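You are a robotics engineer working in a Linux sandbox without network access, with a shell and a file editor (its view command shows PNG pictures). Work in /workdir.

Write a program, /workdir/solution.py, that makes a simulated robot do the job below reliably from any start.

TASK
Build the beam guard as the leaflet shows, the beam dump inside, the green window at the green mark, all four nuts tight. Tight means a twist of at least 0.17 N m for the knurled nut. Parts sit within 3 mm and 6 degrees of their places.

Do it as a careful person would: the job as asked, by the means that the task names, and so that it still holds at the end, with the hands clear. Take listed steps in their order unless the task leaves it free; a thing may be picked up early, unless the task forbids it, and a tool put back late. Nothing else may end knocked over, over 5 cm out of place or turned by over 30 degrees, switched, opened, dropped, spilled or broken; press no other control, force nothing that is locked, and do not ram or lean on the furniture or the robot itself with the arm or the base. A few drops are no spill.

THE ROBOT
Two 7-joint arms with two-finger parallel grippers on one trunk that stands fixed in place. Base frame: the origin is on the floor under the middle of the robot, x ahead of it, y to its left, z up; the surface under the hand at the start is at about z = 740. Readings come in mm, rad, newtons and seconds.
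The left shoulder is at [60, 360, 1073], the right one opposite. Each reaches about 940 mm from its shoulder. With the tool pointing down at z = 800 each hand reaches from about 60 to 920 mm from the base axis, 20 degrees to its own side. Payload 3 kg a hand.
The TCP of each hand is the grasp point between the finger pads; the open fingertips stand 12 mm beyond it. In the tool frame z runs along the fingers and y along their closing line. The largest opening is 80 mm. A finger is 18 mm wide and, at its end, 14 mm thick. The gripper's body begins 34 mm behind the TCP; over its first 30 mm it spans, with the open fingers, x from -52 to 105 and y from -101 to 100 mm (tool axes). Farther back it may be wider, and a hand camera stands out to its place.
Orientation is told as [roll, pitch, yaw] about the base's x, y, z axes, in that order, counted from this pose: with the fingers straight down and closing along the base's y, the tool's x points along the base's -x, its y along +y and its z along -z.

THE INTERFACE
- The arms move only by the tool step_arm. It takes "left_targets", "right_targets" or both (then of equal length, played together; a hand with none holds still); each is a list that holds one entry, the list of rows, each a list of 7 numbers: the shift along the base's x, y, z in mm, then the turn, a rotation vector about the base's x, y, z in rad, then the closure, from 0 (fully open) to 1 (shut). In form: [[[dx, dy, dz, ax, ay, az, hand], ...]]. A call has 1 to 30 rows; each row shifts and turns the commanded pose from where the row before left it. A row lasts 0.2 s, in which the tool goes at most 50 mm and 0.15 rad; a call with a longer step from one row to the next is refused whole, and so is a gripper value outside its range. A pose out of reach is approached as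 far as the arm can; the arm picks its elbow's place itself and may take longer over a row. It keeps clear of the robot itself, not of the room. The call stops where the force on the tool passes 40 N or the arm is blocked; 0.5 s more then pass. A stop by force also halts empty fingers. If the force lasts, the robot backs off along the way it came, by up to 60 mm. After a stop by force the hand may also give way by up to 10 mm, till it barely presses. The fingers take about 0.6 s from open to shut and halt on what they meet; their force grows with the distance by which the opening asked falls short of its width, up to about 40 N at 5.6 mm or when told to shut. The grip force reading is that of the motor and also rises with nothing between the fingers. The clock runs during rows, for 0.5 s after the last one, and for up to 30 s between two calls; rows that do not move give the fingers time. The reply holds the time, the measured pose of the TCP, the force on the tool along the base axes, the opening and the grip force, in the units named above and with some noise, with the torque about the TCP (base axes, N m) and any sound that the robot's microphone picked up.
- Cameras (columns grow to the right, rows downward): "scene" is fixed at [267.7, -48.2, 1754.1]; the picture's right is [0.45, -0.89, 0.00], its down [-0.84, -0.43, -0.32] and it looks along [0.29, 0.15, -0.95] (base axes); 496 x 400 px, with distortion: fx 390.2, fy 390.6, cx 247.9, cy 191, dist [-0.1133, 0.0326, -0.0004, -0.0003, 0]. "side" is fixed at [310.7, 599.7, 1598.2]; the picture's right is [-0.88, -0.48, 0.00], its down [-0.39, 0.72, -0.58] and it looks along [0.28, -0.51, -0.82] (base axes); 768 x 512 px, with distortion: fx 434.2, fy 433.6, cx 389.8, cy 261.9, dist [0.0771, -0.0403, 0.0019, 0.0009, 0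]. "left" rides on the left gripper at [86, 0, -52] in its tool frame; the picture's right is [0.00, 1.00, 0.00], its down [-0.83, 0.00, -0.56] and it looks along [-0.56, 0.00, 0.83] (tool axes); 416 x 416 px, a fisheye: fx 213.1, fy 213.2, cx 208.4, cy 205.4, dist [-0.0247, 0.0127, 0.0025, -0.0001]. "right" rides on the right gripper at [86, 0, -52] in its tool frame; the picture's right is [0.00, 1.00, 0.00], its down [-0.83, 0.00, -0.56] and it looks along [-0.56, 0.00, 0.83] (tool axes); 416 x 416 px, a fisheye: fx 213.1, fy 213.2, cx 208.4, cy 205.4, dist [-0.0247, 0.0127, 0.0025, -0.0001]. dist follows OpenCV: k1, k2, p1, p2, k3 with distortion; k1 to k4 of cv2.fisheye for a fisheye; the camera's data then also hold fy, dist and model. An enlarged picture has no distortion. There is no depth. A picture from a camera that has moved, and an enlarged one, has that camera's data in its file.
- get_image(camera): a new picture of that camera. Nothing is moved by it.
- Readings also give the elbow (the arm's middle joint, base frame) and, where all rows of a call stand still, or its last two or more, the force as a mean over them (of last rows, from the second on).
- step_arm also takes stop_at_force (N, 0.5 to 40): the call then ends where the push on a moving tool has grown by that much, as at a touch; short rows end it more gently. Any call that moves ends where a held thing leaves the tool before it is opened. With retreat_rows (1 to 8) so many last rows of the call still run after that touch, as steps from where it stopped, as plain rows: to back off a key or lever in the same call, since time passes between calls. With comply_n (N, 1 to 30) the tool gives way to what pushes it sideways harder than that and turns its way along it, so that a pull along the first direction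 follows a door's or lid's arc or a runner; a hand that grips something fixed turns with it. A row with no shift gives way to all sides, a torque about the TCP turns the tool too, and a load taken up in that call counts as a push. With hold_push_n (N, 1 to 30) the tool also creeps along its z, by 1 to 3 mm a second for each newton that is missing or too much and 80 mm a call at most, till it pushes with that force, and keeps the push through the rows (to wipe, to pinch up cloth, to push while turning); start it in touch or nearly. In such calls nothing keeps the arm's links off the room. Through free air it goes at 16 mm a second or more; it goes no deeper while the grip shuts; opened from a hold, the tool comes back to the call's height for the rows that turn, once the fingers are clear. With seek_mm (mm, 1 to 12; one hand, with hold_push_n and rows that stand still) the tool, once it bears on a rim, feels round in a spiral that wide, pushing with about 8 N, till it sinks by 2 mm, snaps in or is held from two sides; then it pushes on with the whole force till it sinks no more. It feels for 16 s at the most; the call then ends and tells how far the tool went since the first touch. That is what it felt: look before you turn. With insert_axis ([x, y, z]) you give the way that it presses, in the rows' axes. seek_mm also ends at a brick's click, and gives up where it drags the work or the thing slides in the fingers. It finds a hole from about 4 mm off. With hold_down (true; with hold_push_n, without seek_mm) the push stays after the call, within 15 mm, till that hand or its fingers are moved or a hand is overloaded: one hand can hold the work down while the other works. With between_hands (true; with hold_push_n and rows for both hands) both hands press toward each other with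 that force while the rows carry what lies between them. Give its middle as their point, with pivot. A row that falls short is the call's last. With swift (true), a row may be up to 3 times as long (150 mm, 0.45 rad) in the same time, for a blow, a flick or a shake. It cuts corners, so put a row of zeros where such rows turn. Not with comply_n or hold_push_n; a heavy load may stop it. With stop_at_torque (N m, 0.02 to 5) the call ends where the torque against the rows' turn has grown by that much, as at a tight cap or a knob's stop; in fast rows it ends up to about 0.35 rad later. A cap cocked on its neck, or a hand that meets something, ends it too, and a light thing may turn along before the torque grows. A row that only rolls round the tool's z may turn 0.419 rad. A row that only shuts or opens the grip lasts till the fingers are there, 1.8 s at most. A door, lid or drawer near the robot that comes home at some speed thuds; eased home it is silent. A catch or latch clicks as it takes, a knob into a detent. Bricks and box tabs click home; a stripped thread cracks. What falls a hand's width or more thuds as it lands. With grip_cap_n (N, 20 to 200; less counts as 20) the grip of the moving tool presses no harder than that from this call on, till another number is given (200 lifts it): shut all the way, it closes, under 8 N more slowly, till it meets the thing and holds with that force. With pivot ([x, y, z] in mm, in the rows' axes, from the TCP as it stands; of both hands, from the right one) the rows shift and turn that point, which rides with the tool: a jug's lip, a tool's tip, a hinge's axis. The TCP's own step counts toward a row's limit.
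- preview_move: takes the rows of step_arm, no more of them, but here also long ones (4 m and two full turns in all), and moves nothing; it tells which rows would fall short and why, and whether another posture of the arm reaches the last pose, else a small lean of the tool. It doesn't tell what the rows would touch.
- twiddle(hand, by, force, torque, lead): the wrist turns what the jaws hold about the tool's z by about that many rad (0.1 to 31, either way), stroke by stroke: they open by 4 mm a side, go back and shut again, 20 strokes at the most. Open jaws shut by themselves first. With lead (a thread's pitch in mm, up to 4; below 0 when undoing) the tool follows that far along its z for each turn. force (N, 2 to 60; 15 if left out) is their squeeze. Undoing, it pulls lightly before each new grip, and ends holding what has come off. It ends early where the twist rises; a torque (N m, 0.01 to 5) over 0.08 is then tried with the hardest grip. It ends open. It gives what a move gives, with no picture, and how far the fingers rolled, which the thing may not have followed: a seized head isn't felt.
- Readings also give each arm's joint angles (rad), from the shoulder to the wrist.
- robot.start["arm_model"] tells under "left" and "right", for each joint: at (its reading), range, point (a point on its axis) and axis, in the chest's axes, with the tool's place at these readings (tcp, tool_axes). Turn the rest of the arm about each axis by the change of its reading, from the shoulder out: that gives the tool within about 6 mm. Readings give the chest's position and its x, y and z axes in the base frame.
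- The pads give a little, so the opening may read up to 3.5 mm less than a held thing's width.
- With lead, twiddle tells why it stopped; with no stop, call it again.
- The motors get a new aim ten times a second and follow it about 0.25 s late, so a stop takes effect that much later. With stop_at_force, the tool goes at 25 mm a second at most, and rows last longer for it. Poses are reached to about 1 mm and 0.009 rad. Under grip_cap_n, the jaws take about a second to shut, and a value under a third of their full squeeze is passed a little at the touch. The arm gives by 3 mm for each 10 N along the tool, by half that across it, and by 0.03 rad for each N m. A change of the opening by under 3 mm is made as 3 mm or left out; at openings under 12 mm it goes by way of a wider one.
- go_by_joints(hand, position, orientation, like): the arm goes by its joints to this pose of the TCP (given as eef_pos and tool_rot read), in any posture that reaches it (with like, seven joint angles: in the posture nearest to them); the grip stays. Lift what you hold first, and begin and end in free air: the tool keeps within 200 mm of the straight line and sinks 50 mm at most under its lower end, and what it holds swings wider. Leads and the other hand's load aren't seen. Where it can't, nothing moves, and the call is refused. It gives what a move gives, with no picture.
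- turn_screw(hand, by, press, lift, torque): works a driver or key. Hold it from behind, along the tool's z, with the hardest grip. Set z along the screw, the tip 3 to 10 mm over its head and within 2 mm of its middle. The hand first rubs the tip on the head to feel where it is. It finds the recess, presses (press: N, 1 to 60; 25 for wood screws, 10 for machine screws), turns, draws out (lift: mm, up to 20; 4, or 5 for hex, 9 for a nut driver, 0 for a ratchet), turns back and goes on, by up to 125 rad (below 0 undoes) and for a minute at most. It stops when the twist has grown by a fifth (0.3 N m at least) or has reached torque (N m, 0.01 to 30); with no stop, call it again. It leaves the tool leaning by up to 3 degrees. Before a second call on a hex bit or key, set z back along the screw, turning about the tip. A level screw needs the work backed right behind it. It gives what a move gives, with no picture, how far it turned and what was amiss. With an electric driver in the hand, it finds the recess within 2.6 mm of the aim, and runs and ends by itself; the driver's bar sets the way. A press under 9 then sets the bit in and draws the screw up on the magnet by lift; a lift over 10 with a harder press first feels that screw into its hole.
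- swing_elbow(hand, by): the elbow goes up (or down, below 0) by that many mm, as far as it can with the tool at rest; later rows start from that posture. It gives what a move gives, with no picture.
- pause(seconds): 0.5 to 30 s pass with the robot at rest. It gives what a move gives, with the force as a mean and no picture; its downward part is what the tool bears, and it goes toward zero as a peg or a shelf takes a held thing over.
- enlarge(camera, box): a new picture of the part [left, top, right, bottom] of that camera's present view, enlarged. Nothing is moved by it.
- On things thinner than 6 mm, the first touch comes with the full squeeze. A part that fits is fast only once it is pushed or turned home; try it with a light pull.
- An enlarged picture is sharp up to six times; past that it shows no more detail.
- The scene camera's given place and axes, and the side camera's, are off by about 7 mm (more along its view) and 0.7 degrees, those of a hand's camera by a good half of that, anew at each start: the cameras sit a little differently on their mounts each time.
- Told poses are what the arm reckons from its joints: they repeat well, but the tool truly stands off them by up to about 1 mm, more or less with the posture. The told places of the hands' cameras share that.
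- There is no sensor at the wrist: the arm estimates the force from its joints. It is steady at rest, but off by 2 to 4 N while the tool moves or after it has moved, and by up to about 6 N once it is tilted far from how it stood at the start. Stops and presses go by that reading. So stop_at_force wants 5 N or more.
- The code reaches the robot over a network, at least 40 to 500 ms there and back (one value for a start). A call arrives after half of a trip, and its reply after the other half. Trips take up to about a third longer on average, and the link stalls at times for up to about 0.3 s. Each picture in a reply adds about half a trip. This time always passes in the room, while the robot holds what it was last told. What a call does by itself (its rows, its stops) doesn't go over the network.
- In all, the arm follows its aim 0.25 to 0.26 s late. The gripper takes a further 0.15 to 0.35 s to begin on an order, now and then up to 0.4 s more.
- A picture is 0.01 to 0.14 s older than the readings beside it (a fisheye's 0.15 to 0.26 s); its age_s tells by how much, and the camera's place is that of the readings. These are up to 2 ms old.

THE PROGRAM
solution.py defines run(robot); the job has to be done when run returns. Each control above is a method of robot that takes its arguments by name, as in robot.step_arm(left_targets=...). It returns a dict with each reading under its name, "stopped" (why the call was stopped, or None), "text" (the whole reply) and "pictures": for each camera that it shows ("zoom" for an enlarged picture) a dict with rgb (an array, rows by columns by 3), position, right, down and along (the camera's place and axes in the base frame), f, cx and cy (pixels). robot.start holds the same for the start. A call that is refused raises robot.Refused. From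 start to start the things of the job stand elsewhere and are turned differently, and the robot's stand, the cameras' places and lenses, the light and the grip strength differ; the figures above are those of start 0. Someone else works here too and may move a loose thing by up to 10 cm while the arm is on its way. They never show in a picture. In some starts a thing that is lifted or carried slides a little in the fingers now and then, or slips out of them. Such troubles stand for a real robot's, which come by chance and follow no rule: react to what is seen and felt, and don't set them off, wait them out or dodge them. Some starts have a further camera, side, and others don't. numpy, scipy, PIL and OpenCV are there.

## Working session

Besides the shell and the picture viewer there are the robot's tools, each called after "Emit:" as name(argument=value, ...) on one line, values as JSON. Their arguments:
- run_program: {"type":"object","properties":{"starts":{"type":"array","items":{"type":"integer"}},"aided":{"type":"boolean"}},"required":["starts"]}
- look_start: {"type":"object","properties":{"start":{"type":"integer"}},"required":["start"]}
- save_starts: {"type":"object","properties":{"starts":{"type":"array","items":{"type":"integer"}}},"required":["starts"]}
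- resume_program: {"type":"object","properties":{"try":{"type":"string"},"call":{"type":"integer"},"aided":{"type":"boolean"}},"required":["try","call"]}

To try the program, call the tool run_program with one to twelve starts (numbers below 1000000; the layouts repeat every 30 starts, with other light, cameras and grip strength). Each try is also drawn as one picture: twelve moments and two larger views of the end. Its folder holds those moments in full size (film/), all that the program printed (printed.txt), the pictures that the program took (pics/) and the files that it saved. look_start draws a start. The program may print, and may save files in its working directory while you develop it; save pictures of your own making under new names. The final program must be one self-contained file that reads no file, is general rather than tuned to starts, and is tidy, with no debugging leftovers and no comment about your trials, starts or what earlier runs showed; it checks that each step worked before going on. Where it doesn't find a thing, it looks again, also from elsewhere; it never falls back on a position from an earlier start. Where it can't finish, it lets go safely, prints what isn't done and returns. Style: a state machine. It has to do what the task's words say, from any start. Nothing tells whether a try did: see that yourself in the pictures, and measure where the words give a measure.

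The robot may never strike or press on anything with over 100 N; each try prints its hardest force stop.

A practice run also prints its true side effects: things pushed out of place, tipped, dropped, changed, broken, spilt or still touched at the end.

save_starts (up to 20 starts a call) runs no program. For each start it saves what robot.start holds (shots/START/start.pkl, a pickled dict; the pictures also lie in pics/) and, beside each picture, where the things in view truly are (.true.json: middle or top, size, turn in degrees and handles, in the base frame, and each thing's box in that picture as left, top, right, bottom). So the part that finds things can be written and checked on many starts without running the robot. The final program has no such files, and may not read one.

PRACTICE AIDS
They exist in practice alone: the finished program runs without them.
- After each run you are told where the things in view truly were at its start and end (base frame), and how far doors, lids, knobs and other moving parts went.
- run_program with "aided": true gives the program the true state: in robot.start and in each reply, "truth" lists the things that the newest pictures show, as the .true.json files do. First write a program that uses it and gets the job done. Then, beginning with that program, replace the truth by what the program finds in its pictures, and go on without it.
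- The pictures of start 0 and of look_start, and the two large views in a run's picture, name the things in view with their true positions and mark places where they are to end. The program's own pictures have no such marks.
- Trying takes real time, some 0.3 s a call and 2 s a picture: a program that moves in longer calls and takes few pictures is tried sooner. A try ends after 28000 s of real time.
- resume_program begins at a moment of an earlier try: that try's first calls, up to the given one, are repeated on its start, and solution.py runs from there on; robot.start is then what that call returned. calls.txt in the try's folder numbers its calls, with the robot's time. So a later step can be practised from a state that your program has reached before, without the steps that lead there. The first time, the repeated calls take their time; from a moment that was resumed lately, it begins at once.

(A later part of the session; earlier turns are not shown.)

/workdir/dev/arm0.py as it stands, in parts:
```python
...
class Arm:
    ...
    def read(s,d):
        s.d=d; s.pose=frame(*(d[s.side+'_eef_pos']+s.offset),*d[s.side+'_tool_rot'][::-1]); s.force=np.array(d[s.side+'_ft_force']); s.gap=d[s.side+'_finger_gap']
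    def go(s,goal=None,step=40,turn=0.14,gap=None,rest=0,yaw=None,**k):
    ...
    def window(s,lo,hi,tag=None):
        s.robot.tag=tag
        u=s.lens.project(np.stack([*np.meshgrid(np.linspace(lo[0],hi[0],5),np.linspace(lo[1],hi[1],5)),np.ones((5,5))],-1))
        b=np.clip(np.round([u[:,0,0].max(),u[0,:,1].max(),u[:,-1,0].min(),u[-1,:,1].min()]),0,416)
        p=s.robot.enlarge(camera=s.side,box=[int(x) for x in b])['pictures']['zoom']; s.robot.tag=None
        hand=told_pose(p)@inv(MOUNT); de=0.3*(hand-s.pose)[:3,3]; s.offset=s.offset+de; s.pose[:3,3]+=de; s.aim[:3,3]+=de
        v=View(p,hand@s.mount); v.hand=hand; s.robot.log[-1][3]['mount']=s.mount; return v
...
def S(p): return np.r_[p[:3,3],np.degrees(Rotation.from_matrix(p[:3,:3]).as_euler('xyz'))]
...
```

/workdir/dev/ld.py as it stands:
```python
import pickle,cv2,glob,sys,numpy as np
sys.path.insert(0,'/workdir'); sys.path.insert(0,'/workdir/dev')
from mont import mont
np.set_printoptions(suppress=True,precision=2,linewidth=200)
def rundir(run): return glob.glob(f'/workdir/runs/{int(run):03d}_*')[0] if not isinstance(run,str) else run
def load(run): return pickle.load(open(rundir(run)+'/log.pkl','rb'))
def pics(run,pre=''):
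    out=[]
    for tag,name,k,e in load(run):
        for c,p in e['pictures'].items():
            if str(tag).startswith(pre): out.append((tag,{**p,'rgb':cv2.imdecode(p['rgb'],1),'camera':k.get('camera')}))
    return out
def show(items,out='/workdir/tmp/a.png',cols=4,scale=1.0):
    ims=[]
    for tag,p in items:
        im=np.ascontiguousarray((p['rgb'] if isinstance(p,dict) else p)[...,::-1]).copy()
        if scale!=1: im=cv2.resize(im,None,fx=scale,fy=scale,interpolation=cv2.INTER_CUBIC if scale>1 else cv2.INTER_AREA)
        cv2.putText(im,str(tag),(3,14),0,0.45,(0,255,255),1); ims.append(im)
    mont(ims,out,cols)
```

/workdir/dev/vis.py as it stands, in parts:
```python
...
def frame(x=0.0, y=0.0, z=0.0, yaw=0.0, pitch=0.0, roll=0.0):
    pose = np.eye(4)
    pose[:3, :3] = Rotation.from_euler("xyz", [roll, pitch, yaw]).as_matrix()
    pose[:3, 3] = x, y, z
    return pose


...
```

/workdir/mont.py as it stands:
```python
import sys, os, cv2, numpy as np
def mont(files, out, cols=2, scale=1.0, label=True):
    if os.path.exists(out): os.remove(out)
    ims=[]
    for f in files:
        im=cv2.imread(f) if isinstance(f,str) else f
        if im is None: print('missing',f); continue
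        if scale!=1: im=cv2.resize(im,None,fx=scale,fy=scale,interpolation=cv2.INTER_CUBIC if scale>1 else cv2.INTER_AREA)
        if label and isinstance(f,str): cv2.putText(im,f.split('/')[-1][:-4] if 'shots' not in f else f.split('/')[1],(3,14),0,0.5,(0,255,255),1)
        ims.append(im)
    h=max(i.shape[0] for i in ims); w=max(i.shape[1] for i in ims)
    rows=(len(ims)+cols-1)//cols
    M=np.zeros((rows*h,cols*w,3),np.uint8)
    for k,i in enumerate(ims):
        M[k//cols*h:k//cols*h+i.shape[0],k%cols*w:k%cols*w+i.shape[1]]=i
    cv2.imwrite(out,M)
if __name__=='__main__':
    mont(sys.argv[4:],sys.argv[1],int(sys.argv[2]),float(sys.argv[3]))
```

View /workdir/tmp/a.png

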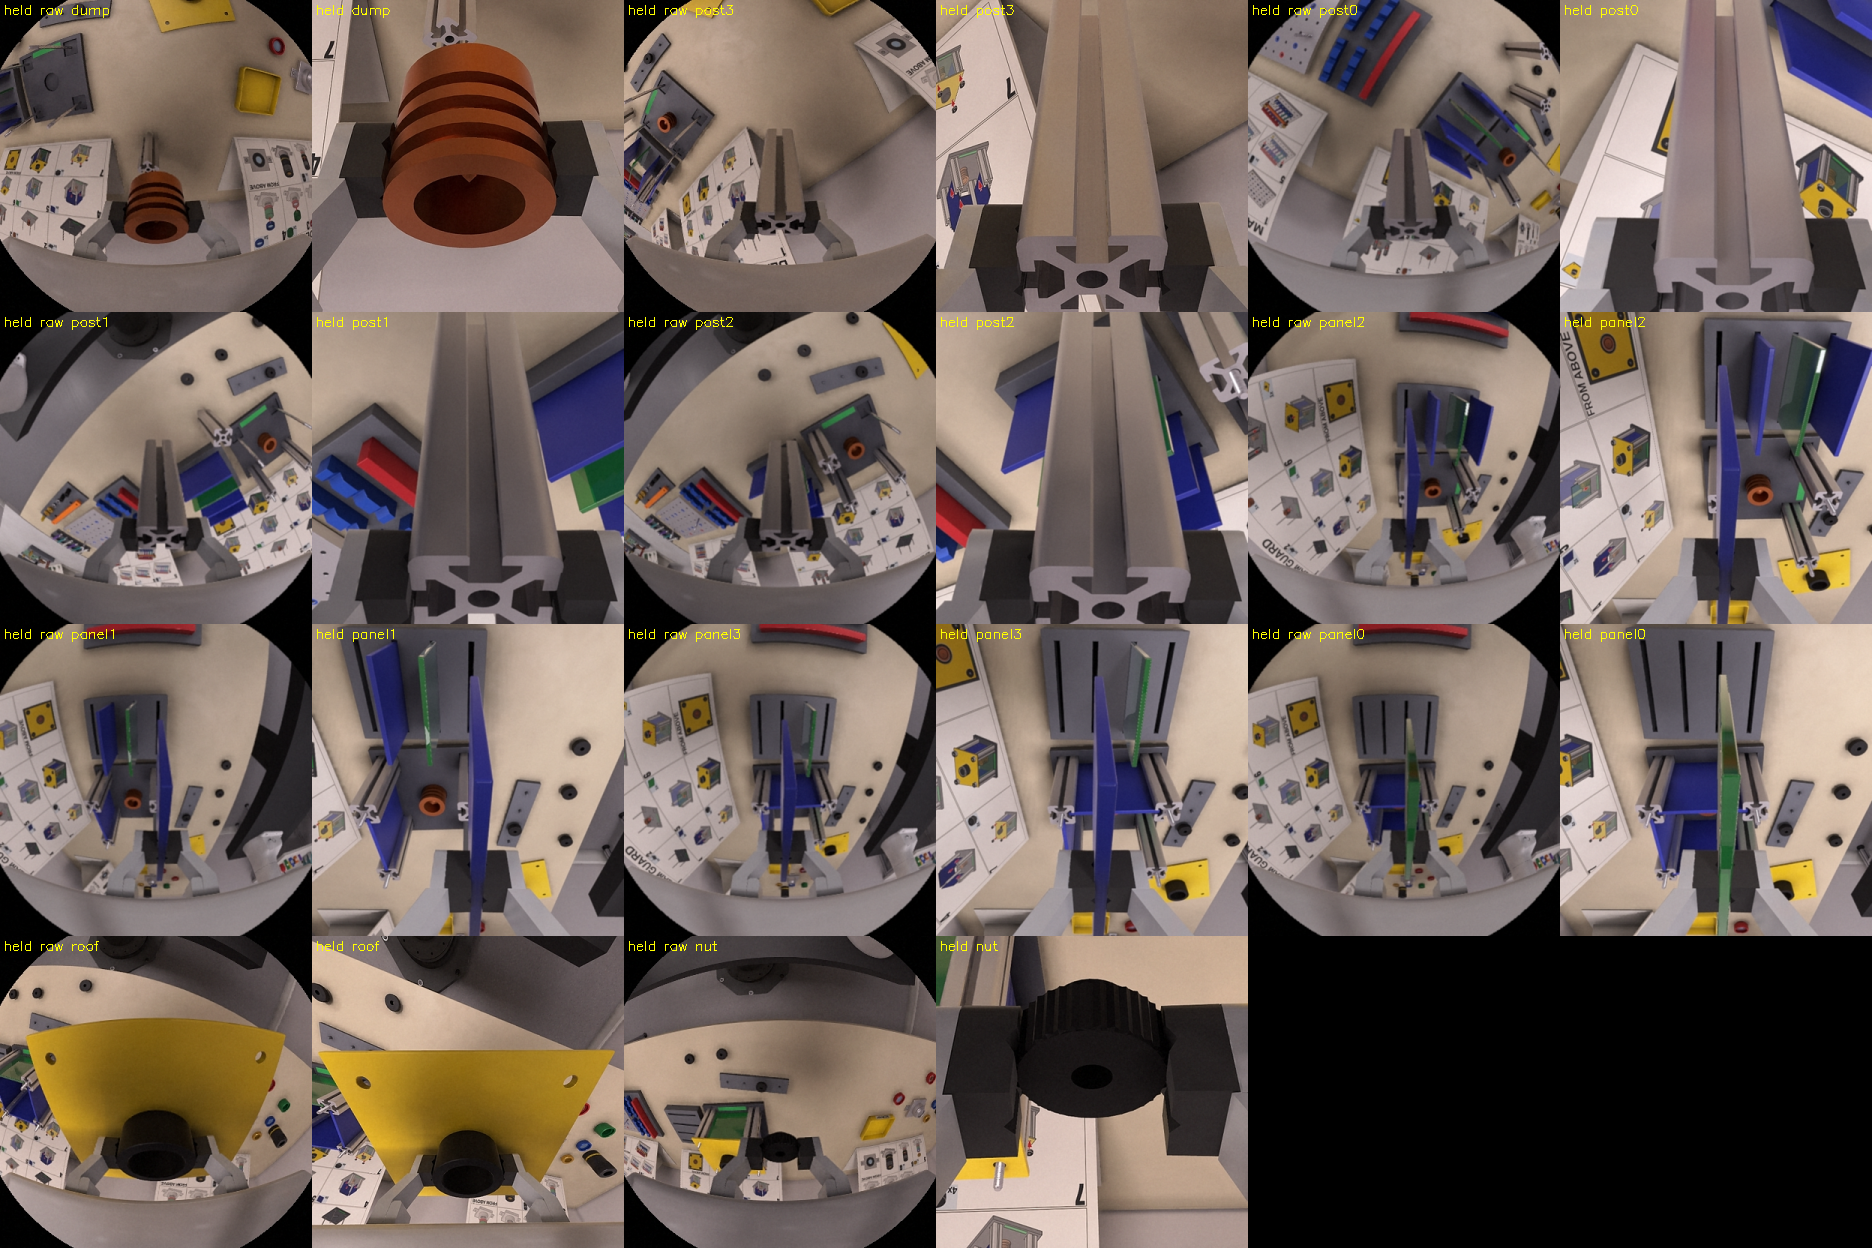

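```bash
cd /workdir; cat > dev/p2.py <<'E'
def main(robot):
    L=Arm(robot,'left'); L.closure=1.0
    def rep(a,d,t): print(robot.n,t,d['time_s'],str(d['stopped']),S(a.pose),a.force,d[a.side+'_wrist_torque'],a.gap,d[a.side+'_grasp_force'],[l for l in d['text'].split('\n') if not l.startswith(('left_','right_','time','stopped','chest','left j','right j'))],{k:v for k,v in d.items() if not k.startswith(('left','right','chest','text','pictures','truth'))}, [t['centre'] for t in robot.truth or [] if 'nut' in t['name']])
    for i in range(6):
        d=robot.twiddle(hand='left',by=20,lead=1.0,torque=0.3); L.read(d); L.aim=L.pose.copy(); rep(L,d,'tw')
        L.window((-.3,.05),(.3,.65),f'tw {i}')
E
cat dev/vis.py dev/arm0.py dev/p2.py > solution.py; tail -5 runs/009_start0/calls.txt
```

```text
264 343.4 s step_arm
265 344.9 s step_arm
266 345.0 s enlarge
267 349.0 s step_arm
268 349.1 s enlarge
```

Emit:
resume_program(try="009_start0", call=267, aided=true)

```text
start 0: the program ran to its end; ended at 660 s after 12 calls; force stops 0; side effects: none; picture: runs/010_start0/film.png
truly, at the start (base frame, mm): guard base middle [590.0, 39.0, 809.0], turned -87.0 degrees; beam dump middle [663.0, 267.0, 758.0], turned -107.0 degrees; guard panel middle [660.0, -135.0, 798.0], turned -90.0 degrees; guard panel middle [534.0, -135.0, 798.0], turned -90.0 degrees; guard panel middle [618.0, -135.0, 798.0], turned -90.0 degrees; laser window middle [576.0, -135.0, 798.0], turned -90.0 degrees; slotted post middle [633.0, -252.0, 795.0], turned -58.0 degrees; slotted post middle [390.0, -141.0, 795.0], turned -40.0 degrees; slotted post middle [455.0, -65.0, 795.0], turned 148.0 degrees; slotted post middle [751.0, 254.0, 795.0], turned -40.0 degrees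; guard roof middle [416.0, 331.0, 755.0], turned 18.0 degrees; knurled nut middle [337.0, 162.0, 747.0], turned -78.0 degrees; knurled nut middle [445.0, 121.0, 755.0], turned -97.0 degrees; knurled nut middle [363.0, 37.0, 747.0], turned 69.0 degrees; knurled nut middle [368.0, -51.0, 747.0], turned 153.0 degrees; end stop middle [567.0, -330.0, 767.0], turned 0.0 degrees
truly, at the end (base frame, mm): guard base middle [588.0, 41.0, 809.0], turned -87.0 degrees; beam dump middle [588.0, 41.0, 766.0], turned -103.0 degrees; guard panel middle [651.0, 44.0, 806.0], turned -87.0 degrees; guard panel middle [592.0, -21.0, 806.0], turned -177.0 degrees; guard panel middle [585.0, 103.0, 806.0], turned -177.0 degrees; laser window middle [527.0, 37.0, 806.0], turned -87.0 degrees; slotted post middle [653.0, -17.0, 804.0], turned -87.0 degrees; slotted post middle [530.0, -24.0, 804.0], turned 3.0 degrees; slotted post middle [523.0, 99.0, 804.0], turned -176.0 degrees; slotted post middle [647.0, 106.0, 804.0], turned 3.0 degrees; guard roof middle [589.0, 40.0, 874.0], turned 3.0 degrees; knurled nut middle [523.0, 99.0, 871.0], turned -116.0 degrees; knurled nut middle [445.0, 121.0, 755.0], turned -97.0 degrees; knurled nut middle [363.0, 37.0, 747.0], turned 69.0 degrees; knurled nut middle [368.0, -51.0, 747.0], turned 153.0 degrees; nut board middle [443.0, 100.0, 747.0], turned -97.0 degrees
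1 tw 414.7 None [524.6   98.   883.2   -0.69  -0.63 116.31] [-0.5 -0.1  0.1] [-0.15, 0.21, -0.08] 37.9 0.0 ['fingers rolled: 20.001', 'strokes: 7'] {'stopped': None, 'time_s': 414.7, 'fingers rolled': 20.001, 'strokes': 7} [[524.0, 98.0, 874.0], [445.0, 121.0, 755.0], [363.0, 37.0, 747.0], [368.0, -51.0, 747.0], [443.0, 100.0, 747.0]]
3 tw 478.2 None [523.76  98.17 881.26  -1.03  -0.4  105.54] [0.3 1.  0.3] [-0.34, 0.03, -0.08] 37.9 0.0 ['fingers rolled: 15.882', 'strokes: 6'] {'stopped': None, 'time_s': 478.2, 'fingers rolled': 15.882, 'strokes': 6} [[524.0, 98.0, 871.0], [445.0, 121.0, 755.0], [363.0, 37.0, 747.0], [368.0, -51.0, 747.0], [443.0, 100.0, 747.0]]
5 tw 538.3 the twist at the wrist rose to the torque asked for [523.36  98.25 881.69   0.69  -0.69 -15.13] [-1.4  0.1  1.5] [-0.12, -0.11, -0.04] 37.2 0.0 ['fingers rolled: 4.538', 'strokes: 7'] {'stopped': 'the twist at the wrist rose to the torque asked for', 'time_s': 538.3, 'fingers rolled': 4.538, 'strokes': 7} [[524.0, 98.0, 871.0], [445.0, 121.0, 755.0], [363.0, 37.0, 747.0], [368.0, -51.0, 747.0], [443.0, 100.0, 747.0]]
7 tw 568.3 the twist at the wrist rose to the torque asked for [ 523.06   99.31  883.13   -0.      0.92 -167.42] [-0.3  0.   0. ] [-0.22, 0.12, 0.01] 38.2 0.0 ['fingers rolled: 5.777', 'strokes: 4'] {'stopped': 'the twist at the wrist rose to the torque asked for', 'time_s': 568.3, 'fingers rolled': 5.777, 'strokes': 4} [[523.0, 99.0, 871.0], [445.0, 121.0, 755.0], [363.0, 37.0, 747.0], [368.0, -51.0, 747.0], [443.0, 100.0, 747.0]]
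9 tw 596.2 the twist at the wrist rose to the torque asked for [522.91 100.06 883.96   1.43   0.   -98.49] [-0.4  1.3 -0.2] [-0.3, 0.15, -0.06] 38.4 0.1 ['fingers rolled: 1.833', 'strokes: 4'] {'stopped': 'the twist at the wrist rose to the torque asked for', 'time_s': 596.2, 'fingers rolled': 1.833, 'strokes': 4} [[523.0, 99.0, 871.0], [445.0, 121.0, 755.0], [363.0, 37.0, 747.0], [368.0, -51.0, 747.0], [443.0, 100.0, 747.0]]
11 tw 659.8 None [522.57  98.23 886.97  -1.66   0.57 102.22] [-0.6 -0.3 -0.1] [-0.07, 0.2, 0.02] 37.7 0.1 ['fingers rolled: 15.359', 'strokes: 6'] {'stopped': None, 'time_s': 659.8, 'fingers rolled': 15.359, 'strokes': 6} [[523.0, 99.0, 871.0], [445.0, 121.0, 755.0], [363.0, 37.0, 747.0], [368.0, -51.0, 747.0], [443.0, 100.0, 747.0]]
```

```bash
cd /workdir/dev; python3 -c "
from ld import *
P=pics(9)
show([(t,p) for t,p in P if t in('over nut','on nut')]+pics(10),cols=4,scale=1)
for t,n,k,e in load(10):
    if n=='twiddle': print(e['text']); break
"; ls ../runs/010_start0 ../runs/010_start0/film
```

```text
time_s: 414.7
left_eef_pos: [524.6, 98.0, 883.2]
left_tool_rot: [-0.012, -0.011, 2.03]
left_ft_force: [-0.5, -0.1, 0.1]
left_mean force: [-0.46, -0.01, 0.1]
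left_wrist_torque: [-0.15, 0.21, -0.08]
left_finger_gap: 37.9
left_grasp_force: 0.0
left_joint angles: [-0.405, 0.417, 0.909, 2.255, -0.548, 0.698, -3.355]
left_elbow: [245.9, 369.0, 1341.1]
right_eef_pos: [402.3, -479.3, 1079.2]
right_tool_rot: [-0.004, 0.002, 0.815]
right_ft_force: [-0.1, 2.4, 0.4]
right_mean force: [0.02, 2.39, 0.23]
right_wrist_torque: [-0.26, 0.1, -0.01]
right_finger_gap: 22.3
right_grasp_force: 0.1
right_joint angles: [-0.311, -0.588, -0.021, 2.616, -0.017, 1.112, -1.136]
right_elbow: [-41.9, -329.1, 1381.9]
chest position: [-0.1, -0.2, 1072.9]
chest axes: [[1.0, 0.0, 0.0], [0.0, 1.0, 0.0], [0.0, 0.0, 1.0]]
fingers rolled: 20.001
strokes: 7
../runs/010_start0:
calls.txt
film
film.png
log.pkl
pics
printed.txt
solution.py

../runs/010_start0/film:
00_0s.png
01_25s.png
02_53s.png
03_75s.png
04_99s.png
05_131s.png
06_158s.png
07_197s.png
08_243s.png
09_306s.png
10_478s.png
11_660s.png
```

View /workdir/tmp/a.png

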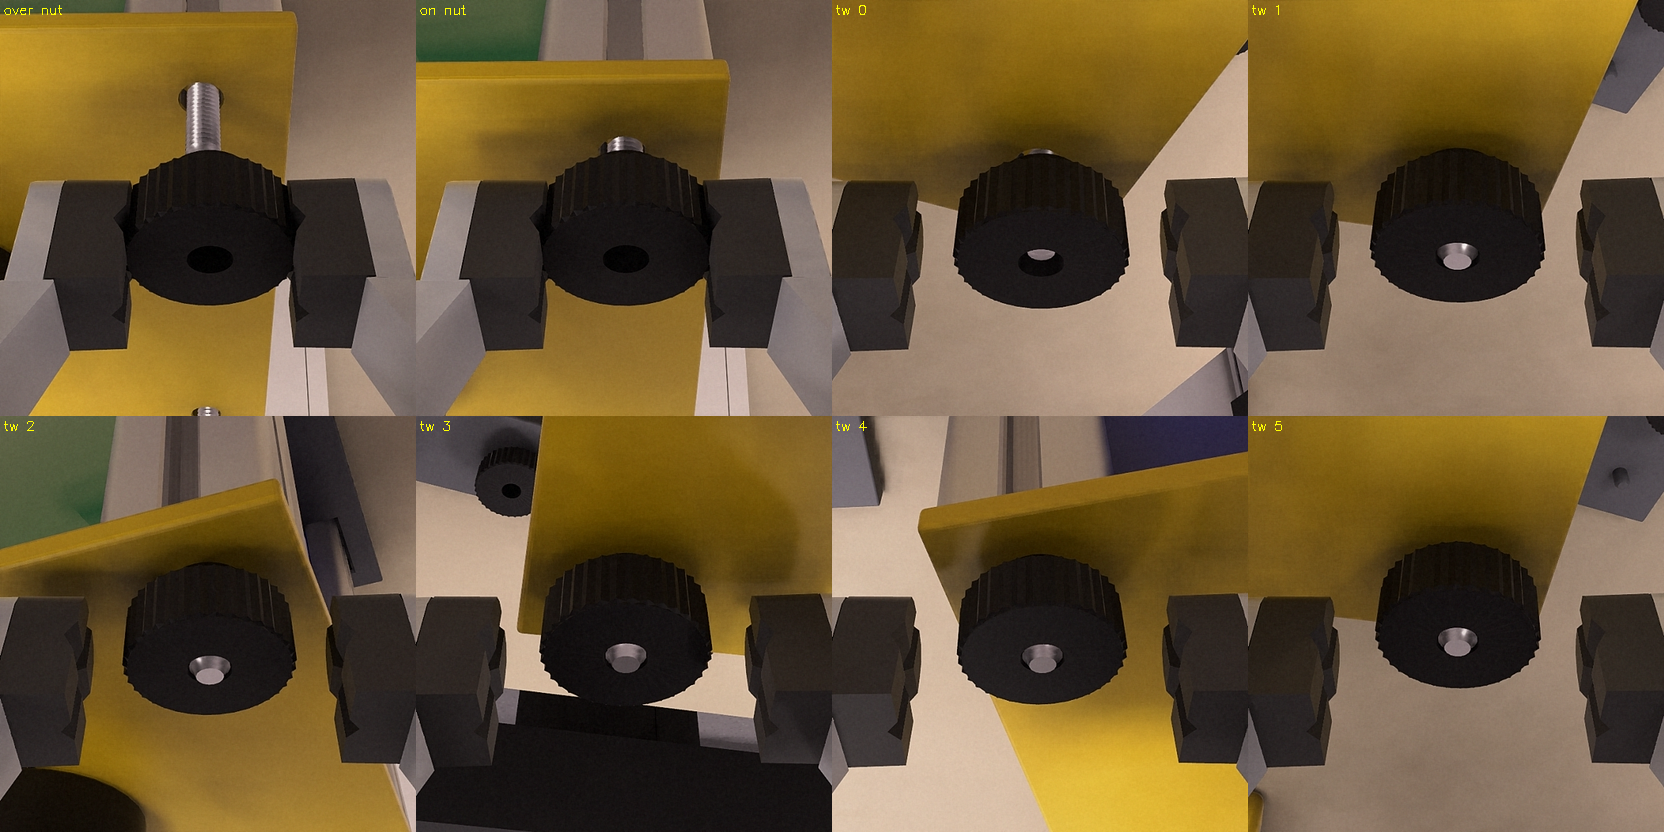

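```bash
cd /workdir/dev; python3 -c "
from ld import *
for t,n,k,e in load(10):
    print(n,[ (x['centre'],x['yaw']) for x in e.get('truth',[]) if x['centre'][2]>860 or 'base' in x['name']])
print([x for x in e['truth'] if 'nut' in x['name'] or 'roof' in x['name'] or 'base' in x['name']])
"
```

```text
twiddle [([590.0, 40.0, 809.0], -87.0), ([590.0, 39.0, 874.0], 3.0), ([524.0, 98.0, 874.0], -139.0)]
enlarge [([590.0, 40.0, 809.0], -87.0), ([590.0, 39.0, 874.0], 3.0), ([524.0, 98.0, 874.0], -139.0)]
twiddle [([589.0, 40.0, 809.0], -87.0), ([590.0, 40.0, 874.0], 3.0), ([524.0, 98.0, 871.0], 30.0)]
enlarge [([589.0, 40.0, 809.0], -87.0), ([590.0, 40.0, 874.0], 3.0), ([524.0, 98.0, 871.0], 30.0)]
twiddle [([589.0, 40.0, 809.0], -87.0), ([590.0, 40.0, 874.0], 3.0), ([524.0, 98.0, 871.0], -109.0)]
enlarge [([589.0, 40.0, 809.0], -87.0), ([590.0, 40.0, 874.0], 3.0), ([524.0, 98.0, 871.0], -109.0)]
twiddle [([589.0, 40.0, 809.0], -87.0), ([589.0, 40.0, 874.0], 3.0), ([523.0, 99.0, 871.0], -112.0)]
enlarge [([589.0, 40.0, 809.0], -87.0), ([589.0, 40.0, 874.0], 3.0), ([523.0, 99.0, 871.0], -112.0)]
twiddle [([588.0, 41.0, 809.0], -87.0), ([589.0, 40.0, 874.0], 3.0), ([523.0, 99.0, 871.0], -113.0)]
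enlarge [([588.0, 41.0, 809.0], -87.0), ([589.0, 40.0, 874.0], 3.0), ([523.0, 99.0, 871.0], -113.0)]
twiddle [([588.0, 41.0, 809.0], -87.0), ([589.0, 40.0, 874.0], 3.0), ([523.0, 99.0, 871.0], -116.0)]
enlarge [([588.0, 41.0, 809.0], -87.0), ([589.0, 40.0, 874.0], 3.0), ([523.0, 99.0, 871.0], -116.0)]
[{'name': 'guard base', 'centre': [588.0, 41.0, 809.0], 'size': [176.0, 176.0, 139.0], 'yaw': -87.0, 'tilt': 0, 'foot_top_z': [740.0, 879.0]}, {'name': 'guard roof', 'centre': [589.0, 40.0, 874.0], 'size': [158.0, 158.0, 31.0], 'yaw': 3.0, 'tilt': 0, 'foot_top_z': [859.0, 890.0]}, {'name': 'knurled nut', 'centre': [523.0, 99.0, 871.0], 'size': [25.0, 25.0, 14.0], 'yaw': -116.0, 'tilt': 0, 'foot_top_z': [864.0, 878.0]}, {'name': 'knurled nut', 'centre': [445.0, 121.0, 755.0], 'size': [25.0, 25.0, 14.0], 'yaw': -97.0, 'tilt': 0, 'foot_top_z': [748.0, 762.0]}, {'name': 'knurled nut', 'centre': [363.0, 37.0, 747.0], 'size': [25.0, 25.0, 14.0], 'yaw': 69.0, 'tilt': 0, 'foot_top_z': [740.0, 754.0]}, {'name': 'knurled nut', 'centre': [368.0, -51.0, 747.0], 'size': [25.0, 25.0, 14.0], 'yaw': 153.0, 'tilt': 0, 'foot_top_z': [740.0, 754.0]}, {'name': 'nut board', 'centre': [443.0, 100.0, 747.0], 'size': [166.0, 40.0, 15.0], 'yaw': -97.0, 'tilt': 0, 'foot_top_z': [740.0, 755.0]}]
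```

```bash
cd /workdir; cat > dev/p2.py <<'E'
def main(robot):
    L=Arm(robot,'left'); L.closure=0.5
    def rep(a,d,t): print(robot.n,t,d['time_s'],str(d['stopped']),S(a.pose),a.force,d[a.side+'_wrist_torque'],a.gap,d[a.side+'_grasp_force'], [(t['yaw']) for t in robot.truth or [] if t['centre'][2]>800 and t['name'] in('knurled nut','guard base')])
    g=frame(524.0,98.2,878.5,1.5)
    rep(L,L.go(g,rest=3),'at'); L.window((-.3,.05),(.3,.65),'at')
    rep(L,L.go(gap=0,rest=3),'shut')
    for i in range(24):
        g=g@frame(yaw=-np.radians(8 if i<12 else 5))
        d=L.go(g,rest=3); rep(L,d,'turn')
    rep(L,L.go(gap=40,rest=3),'open'); L.window((-.3,.05),(.3,.65),'end')
    g=frame(524.0,98.2,878.5,1.5)
    rep(L,L.go(g,rest=3),'at')
    rep(L,L.go(gap=0,rest=3),'shut')
    for i in range(10):
        g=g@frame(yaw=-np.radians(3))
        d=L.go(g,rest=3); rep(L,d,'turn')
    for i in range(14):
        g=g@frame(yaw=np.radians(3))
        d=L.go(g,rest=3); rep(L,d,'back')
E
cat dev/vis.py dev/arm0.py dev/p2.py > solution.py; tail -14 runs/010_start0/calls.txt
```

```text
266 345.0 s enlarge
267 349.0 s step_arm
268 414.7 s twiddle
269 414.8 s enlarge
270 478.2 s twiddle
271 478.3 s enlarge
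272 538.3 s twiddle
273 538.3 s enlarge
274 568.3 s twiddle
275 568.4 s enlarge
276 596.2 s twiddle
277 596.3 s enlarge
278 659.8 s twiddle
279 659.8 s enlarge
```

Emit:
resume_program(try="010_start0", call=270, aided=true)

```text
start 0: the program ran to its end; ended at 535 s after 55 calls; force stops 0; side effects: guard nut is still touched; picture: runs/011_start0/film.png
truly, at the start (base frame, mm): guard base middle [590.0, 39.0, 809.0], turned -87.0 degrees; beam dump middle [663.0, 267.0, 758.0], turned -107.0 degrees; guard panel middle [660.0, -135.0, 798.0], turned -90.0 degrees; guard panel middle [534.0, -135.0, 798.0], turned -90.0 degrees; guard panel middle [618.0, -135.0, 798.0], turned -90.0 degrees; laser window middle [576.0, -135.0, 798.0], turned -90.0 degrees; slotted post middle [633.0, -252.0, 795.0], turned -58.0 degrees; slotted post middle [390.0, -141.0, 795.0], turned -40.0 degrees; slotted post middle [455.0, -65.0, 795.0], turned 148.0 degrees; slotted post middle [751.0, 254.0, 795.0], turned -40.0 degrees; guard roof middle [416.0, 331.0, 755.0], turned 18.0 degrees; knurled nut middle [337.0, 162.0, 747.0], turned -78.0 degrees; knurled nut middle [445.0, 121.0, 755.0], turned -97.0 degrees; knurled nut middle [363.0, 37.0, 747.0], turned 69.0 degrees; knurled nut middle [368.0, -51.0, 747.0], turned 153.0 degrees; end stop middle [567.0, -330.0, 767.0], turned 0.0 degrees
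truly, at the end (base frame, mm): guard base middle [589.0, 41.0, 809.0], turned -87.0 degrees; guard panel middle [593.0, -21.0, 806.0], turned -177.0 degrees; guard panel middle [587.0, 103.0, 806.0], turned -178.0 degrees; laser window middle [528.0, 38.0, 806.0], turned -87.0 degrees; slotted post middle [530.0, -23.0, 804.0], turned 2.0 degrees; slotted post middle [525.0, 101.0, 804.0], turned -177.0 degrees; slotted post middle [648.0, 106.0, 804.0], turned 2.0 degrees; guard roof middle [590.0, 41.0, 874.0], turned 3.0 degrees; knurled nut middle [524.0, 100.0, 871.0], turned 48.0 degrees; knurled nut middle [445.0, 121.0, 755.0], turned -97.0 degrees; knurled nut middle [363.0, 37.0, 747.0], turned 69.0 degrees; knurled nut middle [368.0, -51.0, 747.0], turned 153.0 degrees; nut board middle [443.0, 100.0, 747.0], turned -97.0 degrees; panel rack middle [597.0, -135.0, 753.0], turned -90.0 degrees; spacer sleeve middle [390.0, -480.0, 761.0], turned -90.0 degrees; spacer sleeve middle [390.0, -520.0, 761.0], turned -90.0 degrees
2.5 None [525.33 100.17 878.33   0.11   0.    75.11] [-11.9   8.4   0.8] [-0.18, -0.19, -0.01] 23.8 39.3 [-88.0, 23.0]
37 turn 513.2 None [525.43 100.17 878.23   0.11   0.    75.11] [-11.8   8.6   0.7] [-0.18, -0.18, 0.02] 23.8 40.0 [-88.0, 23.0]
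38 turn 514.0 None [525.43 100.17 878.23   0.11   0.    75.11] [-11.6   8.1   0.7] [-0.11, -0.16, 0.02] 23.8 40.5 [-88.0, 23.0]
39 turn 514.8 None [525.43 100.17 878.23   0.11   0.    75.11] [-11.6   8.    0.8] [-0.15, -0.15, -0.01] 23.8 40.6 [-88.0, 23.0]
40 turn 515.5 None [525.43 100.17 878.23   0.11   0.    75.11] [-11.4   7.9   0.8] [-0.1, -0.17, -0.01] 23.8 40.7 [-88.0, 23.0]
41 turn 516.3 None [525.53 100.17 878.23   0.11  -0.11  75.11] [-11.3   8.    0.7] [-0.12, -0.16, 0.03] 23.8 40.8 [-88.0, 23.0]
42 back 517.7 None [524.33  98.77 878.23   0.    -0.29  74.89] [-7.4 10.1  0.3] [-0.14, 0.11, 0.04] 23.8 40.4 [-88.0, 23.0]
43 back 519.0 None [524.33  98.77 878.33   0.    -0.29  74.89] [-7.6 10.   0.3] [-0.17, 0.08, 0.03] 23.8 40.1 [-88.0, 23.0]
44 back 520.4 None [524.33  98.67 878.33  -0.    -0.17  75.4 ] [-7.6  9.6  0.3] [-0.18, 0.1, -0.01] 23.8 40.1 [-88.0, 24.0]
45 back 521.8 None [524.13  98.37 878.33  -0.06   0.    75.92] [-7.3  9.6  0.5] [-0.23, 0.11, 0.06] 23.8 40.2 [-87.0, 24.0]
46 back 523.1 None [524.23  98.37 878.33  -0.11  -0.11  77.41] [-5.   6.3 -0.2] [-0.21, 0.11, 0.03] 23.8 39.8 [-87.0, 26.0]
47 back 524.5 None [524.23  98.27 878.33  -0.17  -0.34  79.3 ] [-4.3  6.6 -0.1] [-0.28, 0.02, -0.14] 23.8 39.9 [-87.0, 28.0]
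48 back 525.8 None [524.33  98.27 878.33  -0.17  -0.29  81.13] [-4.   6.1  0.7] [-0.27, 0.15, -0.04] 23.8 40.1 [-87.0, 30.0]
49 back 527.2 None [524.43  98.27 878.33  -0.17  -0.17  83.59] [-4.4  5.4  0.5] [-0.3, 0.11, -0.06] 23.8 40.4 [-87.0, 32.0]
50 back 528.6 None [524.43  98.27 878.33  -0.23  -0.06  85.6 ] [-4.   6.2  0.1] [-0.26, 0.2, -0.02] 23.8 40.4 [-87.0, 34.0]
51 back 529.9 None [524.43  98.37 878.33  -0.23  -0.17  88.29] [-3.8  5.7 -0.6] [-0.22, 0.15, 0.01] 23.8 39.8 [-87.0, 37.0]
52 back 531.3 None [524.53  98.37 878.33  -0.17  -0.11  90.58] [-1.5  7.1 -0.4] [-0.21, 0.16, 0.02] 23.5 39.8 [-87.0, 40.0]
53 back 532.6 None [524.63  98.37 878.33  -0.11  -0.23  93.51] [-1.4  5.3  0.4] [-0.17, 0.06, 0.01] 23.5 40.0 [-87.0, 43.0]
54 back 534.0 None [524.73  98.37 878.33  -0.06   0.    96.09] [-0.6  6.3 -0.4] [-0.09, 0.02, -0.04] 23.5 39.9 [-87.0, 45.0]
55 back 535.3 None [524.83  98.27 878.43  -0.23   0.    99.01] [-0.7  5.5  0.5] [-0.25, 0.01, -0.04] 23.5 40.0 [-87.0, 48.0]
```

```bash
cd /workdir; head -38 runs/011_start0/printed.txt; cd dev;  python3 -c "
from ld import *
for t,n,k,e in load(11)[8:11]:
    print(e['text'])
"
```

```text
1 at 480.0 None [524.1   98.8  878.5    0.17   0.    85.77] [-0.8  0.6 -0.5] [-0.12, -0.1, -0.03] 40.8 0.0 [-87.0, 30.0]
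3 shut 481.9 None [524.04  98.7  878.39   0.17   0.    85.77] [-1.7  0.2 -0.5] [-0.08, -0.11, 0.02] 24.0 40.0 [-87.0, 31.0]
4 turn 483.3 None [522.84  99.8  878.49  -0.11  -0.17  78.21] [-5.7  3.4  2. ] [-0.04, -0.07, -0.12] 24.0 39.3 [-87.0, 24.0]
5 turn 484.5 None [520.04  97.6  878.29   0.17  -0.17  74.54] [-8.6  4.5  0.5] [-0.24, 0.0, -0.05] 24.0 40.3 [-86.0, 21.0]
6 turn 485.3 None [520.04  97.4  878.29   0.17  -0.29  74.6 ] [-5.3  2.3  1.3] [-0.1, 0.04, 0.0] 23.8 39.9 [-86.0, 21.0]
7 turn 486.0 None [520.24  97.8  878.29   0.17  -0.4   74.66] [-5.   6.5  2. ] [-0.19, 0.01, -0.09] 23.8 40.2 [-86.0, 21.0]
8 turn 486.8 None [520.14  97.6  878.29   0.29  -0.46  74.31] [-5.1  6.2  2.4] [-0.08, 0.04, -0.09] 23.8 39.7 [-86.0, 21.0]
9 turn 487.6 None [519.74  97.3  878.29   0.17  -0.46  74.31] [-2.6  5.3  1.2] [-0.13, 0.24, -0.11] 23.8 39.8 [-86.0, 21.0]
10 turn 488.3 None [519.64  97.2  878.29   0.11  -0.57  73.91] [-3.3  3.2  1.9] [-0.05, 0.24, -0.03] 23.8 39.5 [-86.0, 22.0]
11 turn 489.1 None [519.64  97.6  878.29   0.    -0.52  74.03] [-1.4  4.9  0. ] [-0.11, 0.11, -0.17] 23.8 39.9 [-86.0, 22.0]
12 turn 489.9 None [519.54  97.3  878.29   0.    -0.52  73.91] [-4.4  2.9  2.2] [-0.08, -0.14, -0.16] 23.5 40.3 [-86.0, 24.0]
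13 turn 490.6 None [519.54  97.3  878.29  -0.11  -0.52  73.91] [-4.2  2.9  1.2] [-0.15, -0.02, -0.13] 23.5 39.8 [-86.0, 24.0]
14 turn 491.4 None [519.54  97.3  878.29  -0.11  -0.52  73.91] [-4.   3.1  1.2] [-0.2, -0.02, -0.14] 23.5 39.9 [-86.0, 24.0]
15 turn 492.2 None [519.54  97.3  878.29  -0.11  -0.52  73.91] [-3.8  3.   1.3] [-0.19, -0.01, -0.16] 23.5 39.8 [-86.0, 24.0]
16 turn 493.0 None [519.44  98.   878.59  -0.17  -0.92  74.03] [1.  5.2 0.2] [-0.14, 0.02, -0.18] 23.5 39.7 [-86.0, 24.0]
17 turn 493.8 None [519.34  97.7  878.59  -0.17  -0.8   73.91] [-0.4 -1.1  0.8] [0.03, -0.05, -0.11] 23.5 39.9 [-86.0, 25.0]
18 turn 494.5 None [519.34  97.7  878.59  -0.11  -0.8   73.91] [-1.1  0.4  0.4] [-0.08, -0.04, -0.08] 23.5 40.3 [-86.0, 25.0]
19 turn 495.3 None [519.34  97.8  878.59  -0.17  -0.8   73.91] [-0.7 -0.5  0.4] [-0.01, 0.02, -0.12] 23.5 40.1 [-86.0, 25.0]
20 turn 496.0 None [519.34  97.8  878.59  -0.11  -0.8   73.91] [-1.7 -0.4  0.4] [-0.01, -0.27, -0.13] 23.5 39.8 [-86.0, 25.0]
21 turn 496.8 None [519.34  97.8  878.59  -0.17  -0.8   73.91] [-1.5  0.1  0.5] [-0.09, -0.2, -0.13] 23.5 40.5 [-86.0, 25.0]
22 turn 497.5 None [519.34  97.8  878.59  -0.17  -0.8   73.91] [-0.9  0.3  0.5] [-0.14, -0.04, -0.08] 23.5 39.9 [-86.0, 25.0]
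23 turn 498.3 None [519.34  97.8  878.59  -0.17  -0.8   73.91] [-0.6 -0.2  0.3] [-0.05, -0.18, -0.09] 23.5 39.8 [-86.0, 25.0]
24 turn 499.1 None [519.34  97.8  878.59  -0.17  -0.8   73.91] [-0.6 -0.3  0.6] [-0.12, -0.04, -0.08] 23.5 40.8 [-86.0, 25.0]
25 turn 499.8 None [519.34  97.8  878.59  -0.11  -0.8   73.91] [-1.3  0.1  0.7] [-0.05, -0.04, -0.14] 23.5 40.2 [-86.0, 25.0]
26 turn 500.6 None [519.34  97.8  878.59  -0.11  -0.8   73.91] [-1.6 -0.3  0.5] [-0.04, -0.22, -0.13] 23.5 40.7 [-86.0, 25.0]
27 turn 501.3 None [519.34  97.8  878.59  -0.11  -0.8   73.91] [-1.7 -0.3  0.6] [-0.09, -0.13, -0.11] 23.5 40.0 [-86.0, 25.0]
28 open 502.9 None [519.44  97.8  878.59  -0.11  -0.8   73.91] [-1.7  0.4  0.2] [-0.13, -0.19, -0.09] 39.6 0.0 [-86.0, 25.0]
30 at 504.5 None [523.53  97.87 878.03  -0.23   0.    85.89] [-0.8  0.6  0.6] [-0.13, 0.0, 0.03] 39.6 0.1 [-86.0, 25.0]
31 shut 506.3 None [520.63  97.37 878.13   0.     0.    85.77] [-8.4  1.6  1.6] [-0.06, 0.14, 0.04] 23.8 40.8 [-86.0, 33.0]
32 turn 507.6 None [524.23 100.67 878.23   0.11  -0.17  83.31] [-11.6   9.4  -0.8] [-0.22, -0.17, -0.02] 23.8 40.2 [-88.0, 31.0]
33 turn 509.0 None [524.23 100.67 878.23   0.11   0.    80.1 ] [-10.3   7.9   0.8] [-0.19, -0.06, -0.13] 23.8 40.2 [-88.0, 28.0]
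34 turn 510.4 None [524.53 100.17 878.23   0.     0.    77.12] [-8.3  7.9  0.3] [-0.15, 0.04, -0.16] 23.8 39.8 [-88.0, 25.0]
35 turn 511.7 None [525.03 100.07 878.23  -0.11   0.11  75.23] [-12.2   8.6   0.5] [-0.09, -0.18, -0.02] 23.8 40.4 [-88.0, 23.0]
36 turn 512.5 None [525.33 100.17 878.33   0.11   0.    75.11] [-11.9   8.4   0.8] [-0.18, -0.19, -0.01] 23.8 39.3 [-88.0, 23.0]
37 turn 513.2 None [525.43 100.17 878.23   0.11   0.    75.11] [-11.8   8.6   0.7] [-0.18, -0.18, 0.02] 23.8 40.0 [-88.0, 23.0]
38 turn 514.0 None [525.43 100.17 878.23   0.11   0.    75.11] [-11.6   8.1   0.7] [-0.11, -0.16, 0.02] 23.8 40.5 [-88.0, 23.0]
39 turn 514.8 None [525.43 100.17 878.23   0.11   0.    75.11] [-11.6   8.    0.8] [-0.15, -0.15, -0.01] 23.8 40.6 [-88.0, 23.0]
40 turn 515.5 None [525.43 100.17 878.23   0.11   0.    75.11] [-11.4   7.9   0.8] [-0.1, -0.17, -0.01] 23.8 40.7 [-88.0, 23.0]
time_s: 487.6
left_eef_pos: [519.7, 97.3, 878.4]
left_tool_rot: [0.003, -0.008, 1.297]
left_ft_force: [-2.6, 5.3, 1.2]
left_wrist_torque: [-0.13, 0.24, -0.11]
left_finger_gap: 23.8
left_grasp_force: 39.8
left_joint angles: [-0.819, 1.719, 1.656, 2.175, -1.646, 1.735, -3.644]
left_elbow: [334.1, 532.9, 1033.0]
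left hand out of reach, approached as far as the arm can: row 1 (row 1: joint 2, 7 at its end (1 is at the shoulder); short by 2.0 mm and 0.122 rad)
right_eef_pos: [402.3, -479.1, 1079.5]
right_tool_rot: [-0.003, 0.002, 0.815]
right_ft_force: [1.1, 1.6, 0.5]
right_wrist_torque: [-0.16, 0.19, -0.15]
right_finger_gap: 22.3
right_grasp_force: 0.0
right_joint angles: [-0.311, -0.588, -0.023, 2.616, -0.017, 1.112, -1.136]
right_elbow: [-41.9, -329.1, 1382.2]
left joints allow a turn about the tool's z of: [0.0, -5.585]
chest position: [-0.1, 0.1, 1072.9]
chest axes: [[1.0, 0.0, 0.0], [0.0, 1.0, -0.0003], [0.0, 0.0003, 1.0]]
time_s: 488.3
left_eef_pos: [519.6, 97.2, 878.4]
left_tool_rot: [0.002, -0.01, 1.29]
left_ft_force: [-3.3, 3.2, 1.9]
left_wrist_torque: [-0.05, 0.24, -0.03]
left_finger_gap: 23.8
left_grasp_force: 39.5
left_joint angles: [-0.829, 1.532, 1.587, 2.175, -1.536, 1.573, -3.648]
left_elbow: [334.0, 537.0, 1086.0]
left hand out of reach, approached as far as the arm can: row 1 (row 1: joint 7 at its end (1 is at the shoulder); short by 1.0 mm and 0.122 rad)
right_eef_pos: [402.0, -479.4, 1079.5]
right_tool_rot: [-0.003, 0.002, 0.815]
right_ft_force: [1.1, 2.2, 0.0]
right_wrist_torque: [-0.16, 0.2, -0.07]
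right_finger_gap: 22.3
right_grasp_force: 0.1
right_joint angles: [-0.311, -0.588, -0.023, 2.616, -0.017, 1.112, -1.136]
right_elbow: [-41.9, -329.1, 1382.2]
left joints allow a turn about the tool's z of: [0.0, -5.76]
chest position: [-0.3, -0.2, 1072.9]
chest axes: [[1.0, -0.0001, 0.0002], [0.0001, 1.0, 0.0], [-0.0002, 0.0, 1.0]]
time_s: 489.1
left_eef_pos: [519.6, 97.6, 878.4]
left_tool_rot: [0.0, -0.009, 1.292]
left_ft_force: [-1.4, 4.9, 0.0]
left_wrist_torque: [-0.11, 0.11, -0.17]
left_finger_gap: 23.8
left_grasp_force: 39.9
left_joint angles: [-0.822, 1.721, 1.656, 2.178, -1.651, 1.735, -3.649]
left_elbow: [333.9, 533.9, 1033.0]
left hand out of reach, approached as far as the arm can: row 1 (row 1: joint 2, 7 at its end (1 is at the shoulder); short by 2.0 mm and 0.122 rad)
right_eef_pos: [402.4, -479.0, 1079.4]
right_tool_rot: [-0.003, 0.002, 0.815]
right_ft_force: [1.5, 2.1, -1.6]
right_wrist_torque: [-0.11, 0.25, -0.06]
right_finger_gap: 22.3
right_grasp_force: 0.1
right_joint angles: [-0.311, -0.588, -0.021, 2.616, -0.017, 1.112, -1.136]
right_elbow: [-41.9, -329.1, 1382.2]
left joints allow a turn about the tool's z of: [0.0, -5.585]
chest position: [-0.1, 0.0, 1072.9]
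chest axes: [[1.0, 0.0, 0.0], [0.0, 1.0, -0.0002], [0.0, 0.0002, 1.0]]
```

```bash
cd /workdir; cat > dev/p2.py <<'E'
def main(robot):
    L=Arm(robot,'left'); L.closure=0.5
    def rep(a,d,t): print(robot.n,t,str(d['stopped'])[:20],S(a.pose)[[0,1,2,5]],a.force,d[a.side+'_wrist_torque'][2],a.gap, [(t['yaw']) for t in robot.truth or [] if t['centre'][2]>800 and t['name'] in('knurled nut','guard base')])
    for y in (3.5,5.5,7.4):
        g=frame(524.0,98.2,881,y); L.go(g)
    g=frame(524.0,98.2,878.5,7.4)
    rep(L,L.go(g,rest=3),'at'); L.window((-.3,.05),(.3,.65),'at')
    rep(L,L.go(gap=0,rest=3),'shut')
    for i in range(22):
        g=g@frame(yaw=-np.radians(20 if i<4 else 5))
        d=L.go(g,rest=3); rep(L,d,'turn')
    rep(L,L.go(gap=40,rest=3),'open'); L.window((-.3,.05),(.3,.65),'end')
    g=g@frame(yaw=2)
    rep(L,L.go(g,rest=3),'at')
    rep(L,L.go(gap=0,rest=3),'shut')
    for i in range(6):
        g=g@frame(yaw=-np.radians(3))
        d=L.go(g,rest=3); rep(L,d,'turn')
    for i in range(12):
        g=g@frame(yaw=np.radians(3))
        d=L.go(g,rest=3); rep(L,d,'back')
E
cat dev/vis.py dev/arm0.py dev/p2.py > solution.py
```

```text
(no output)
```

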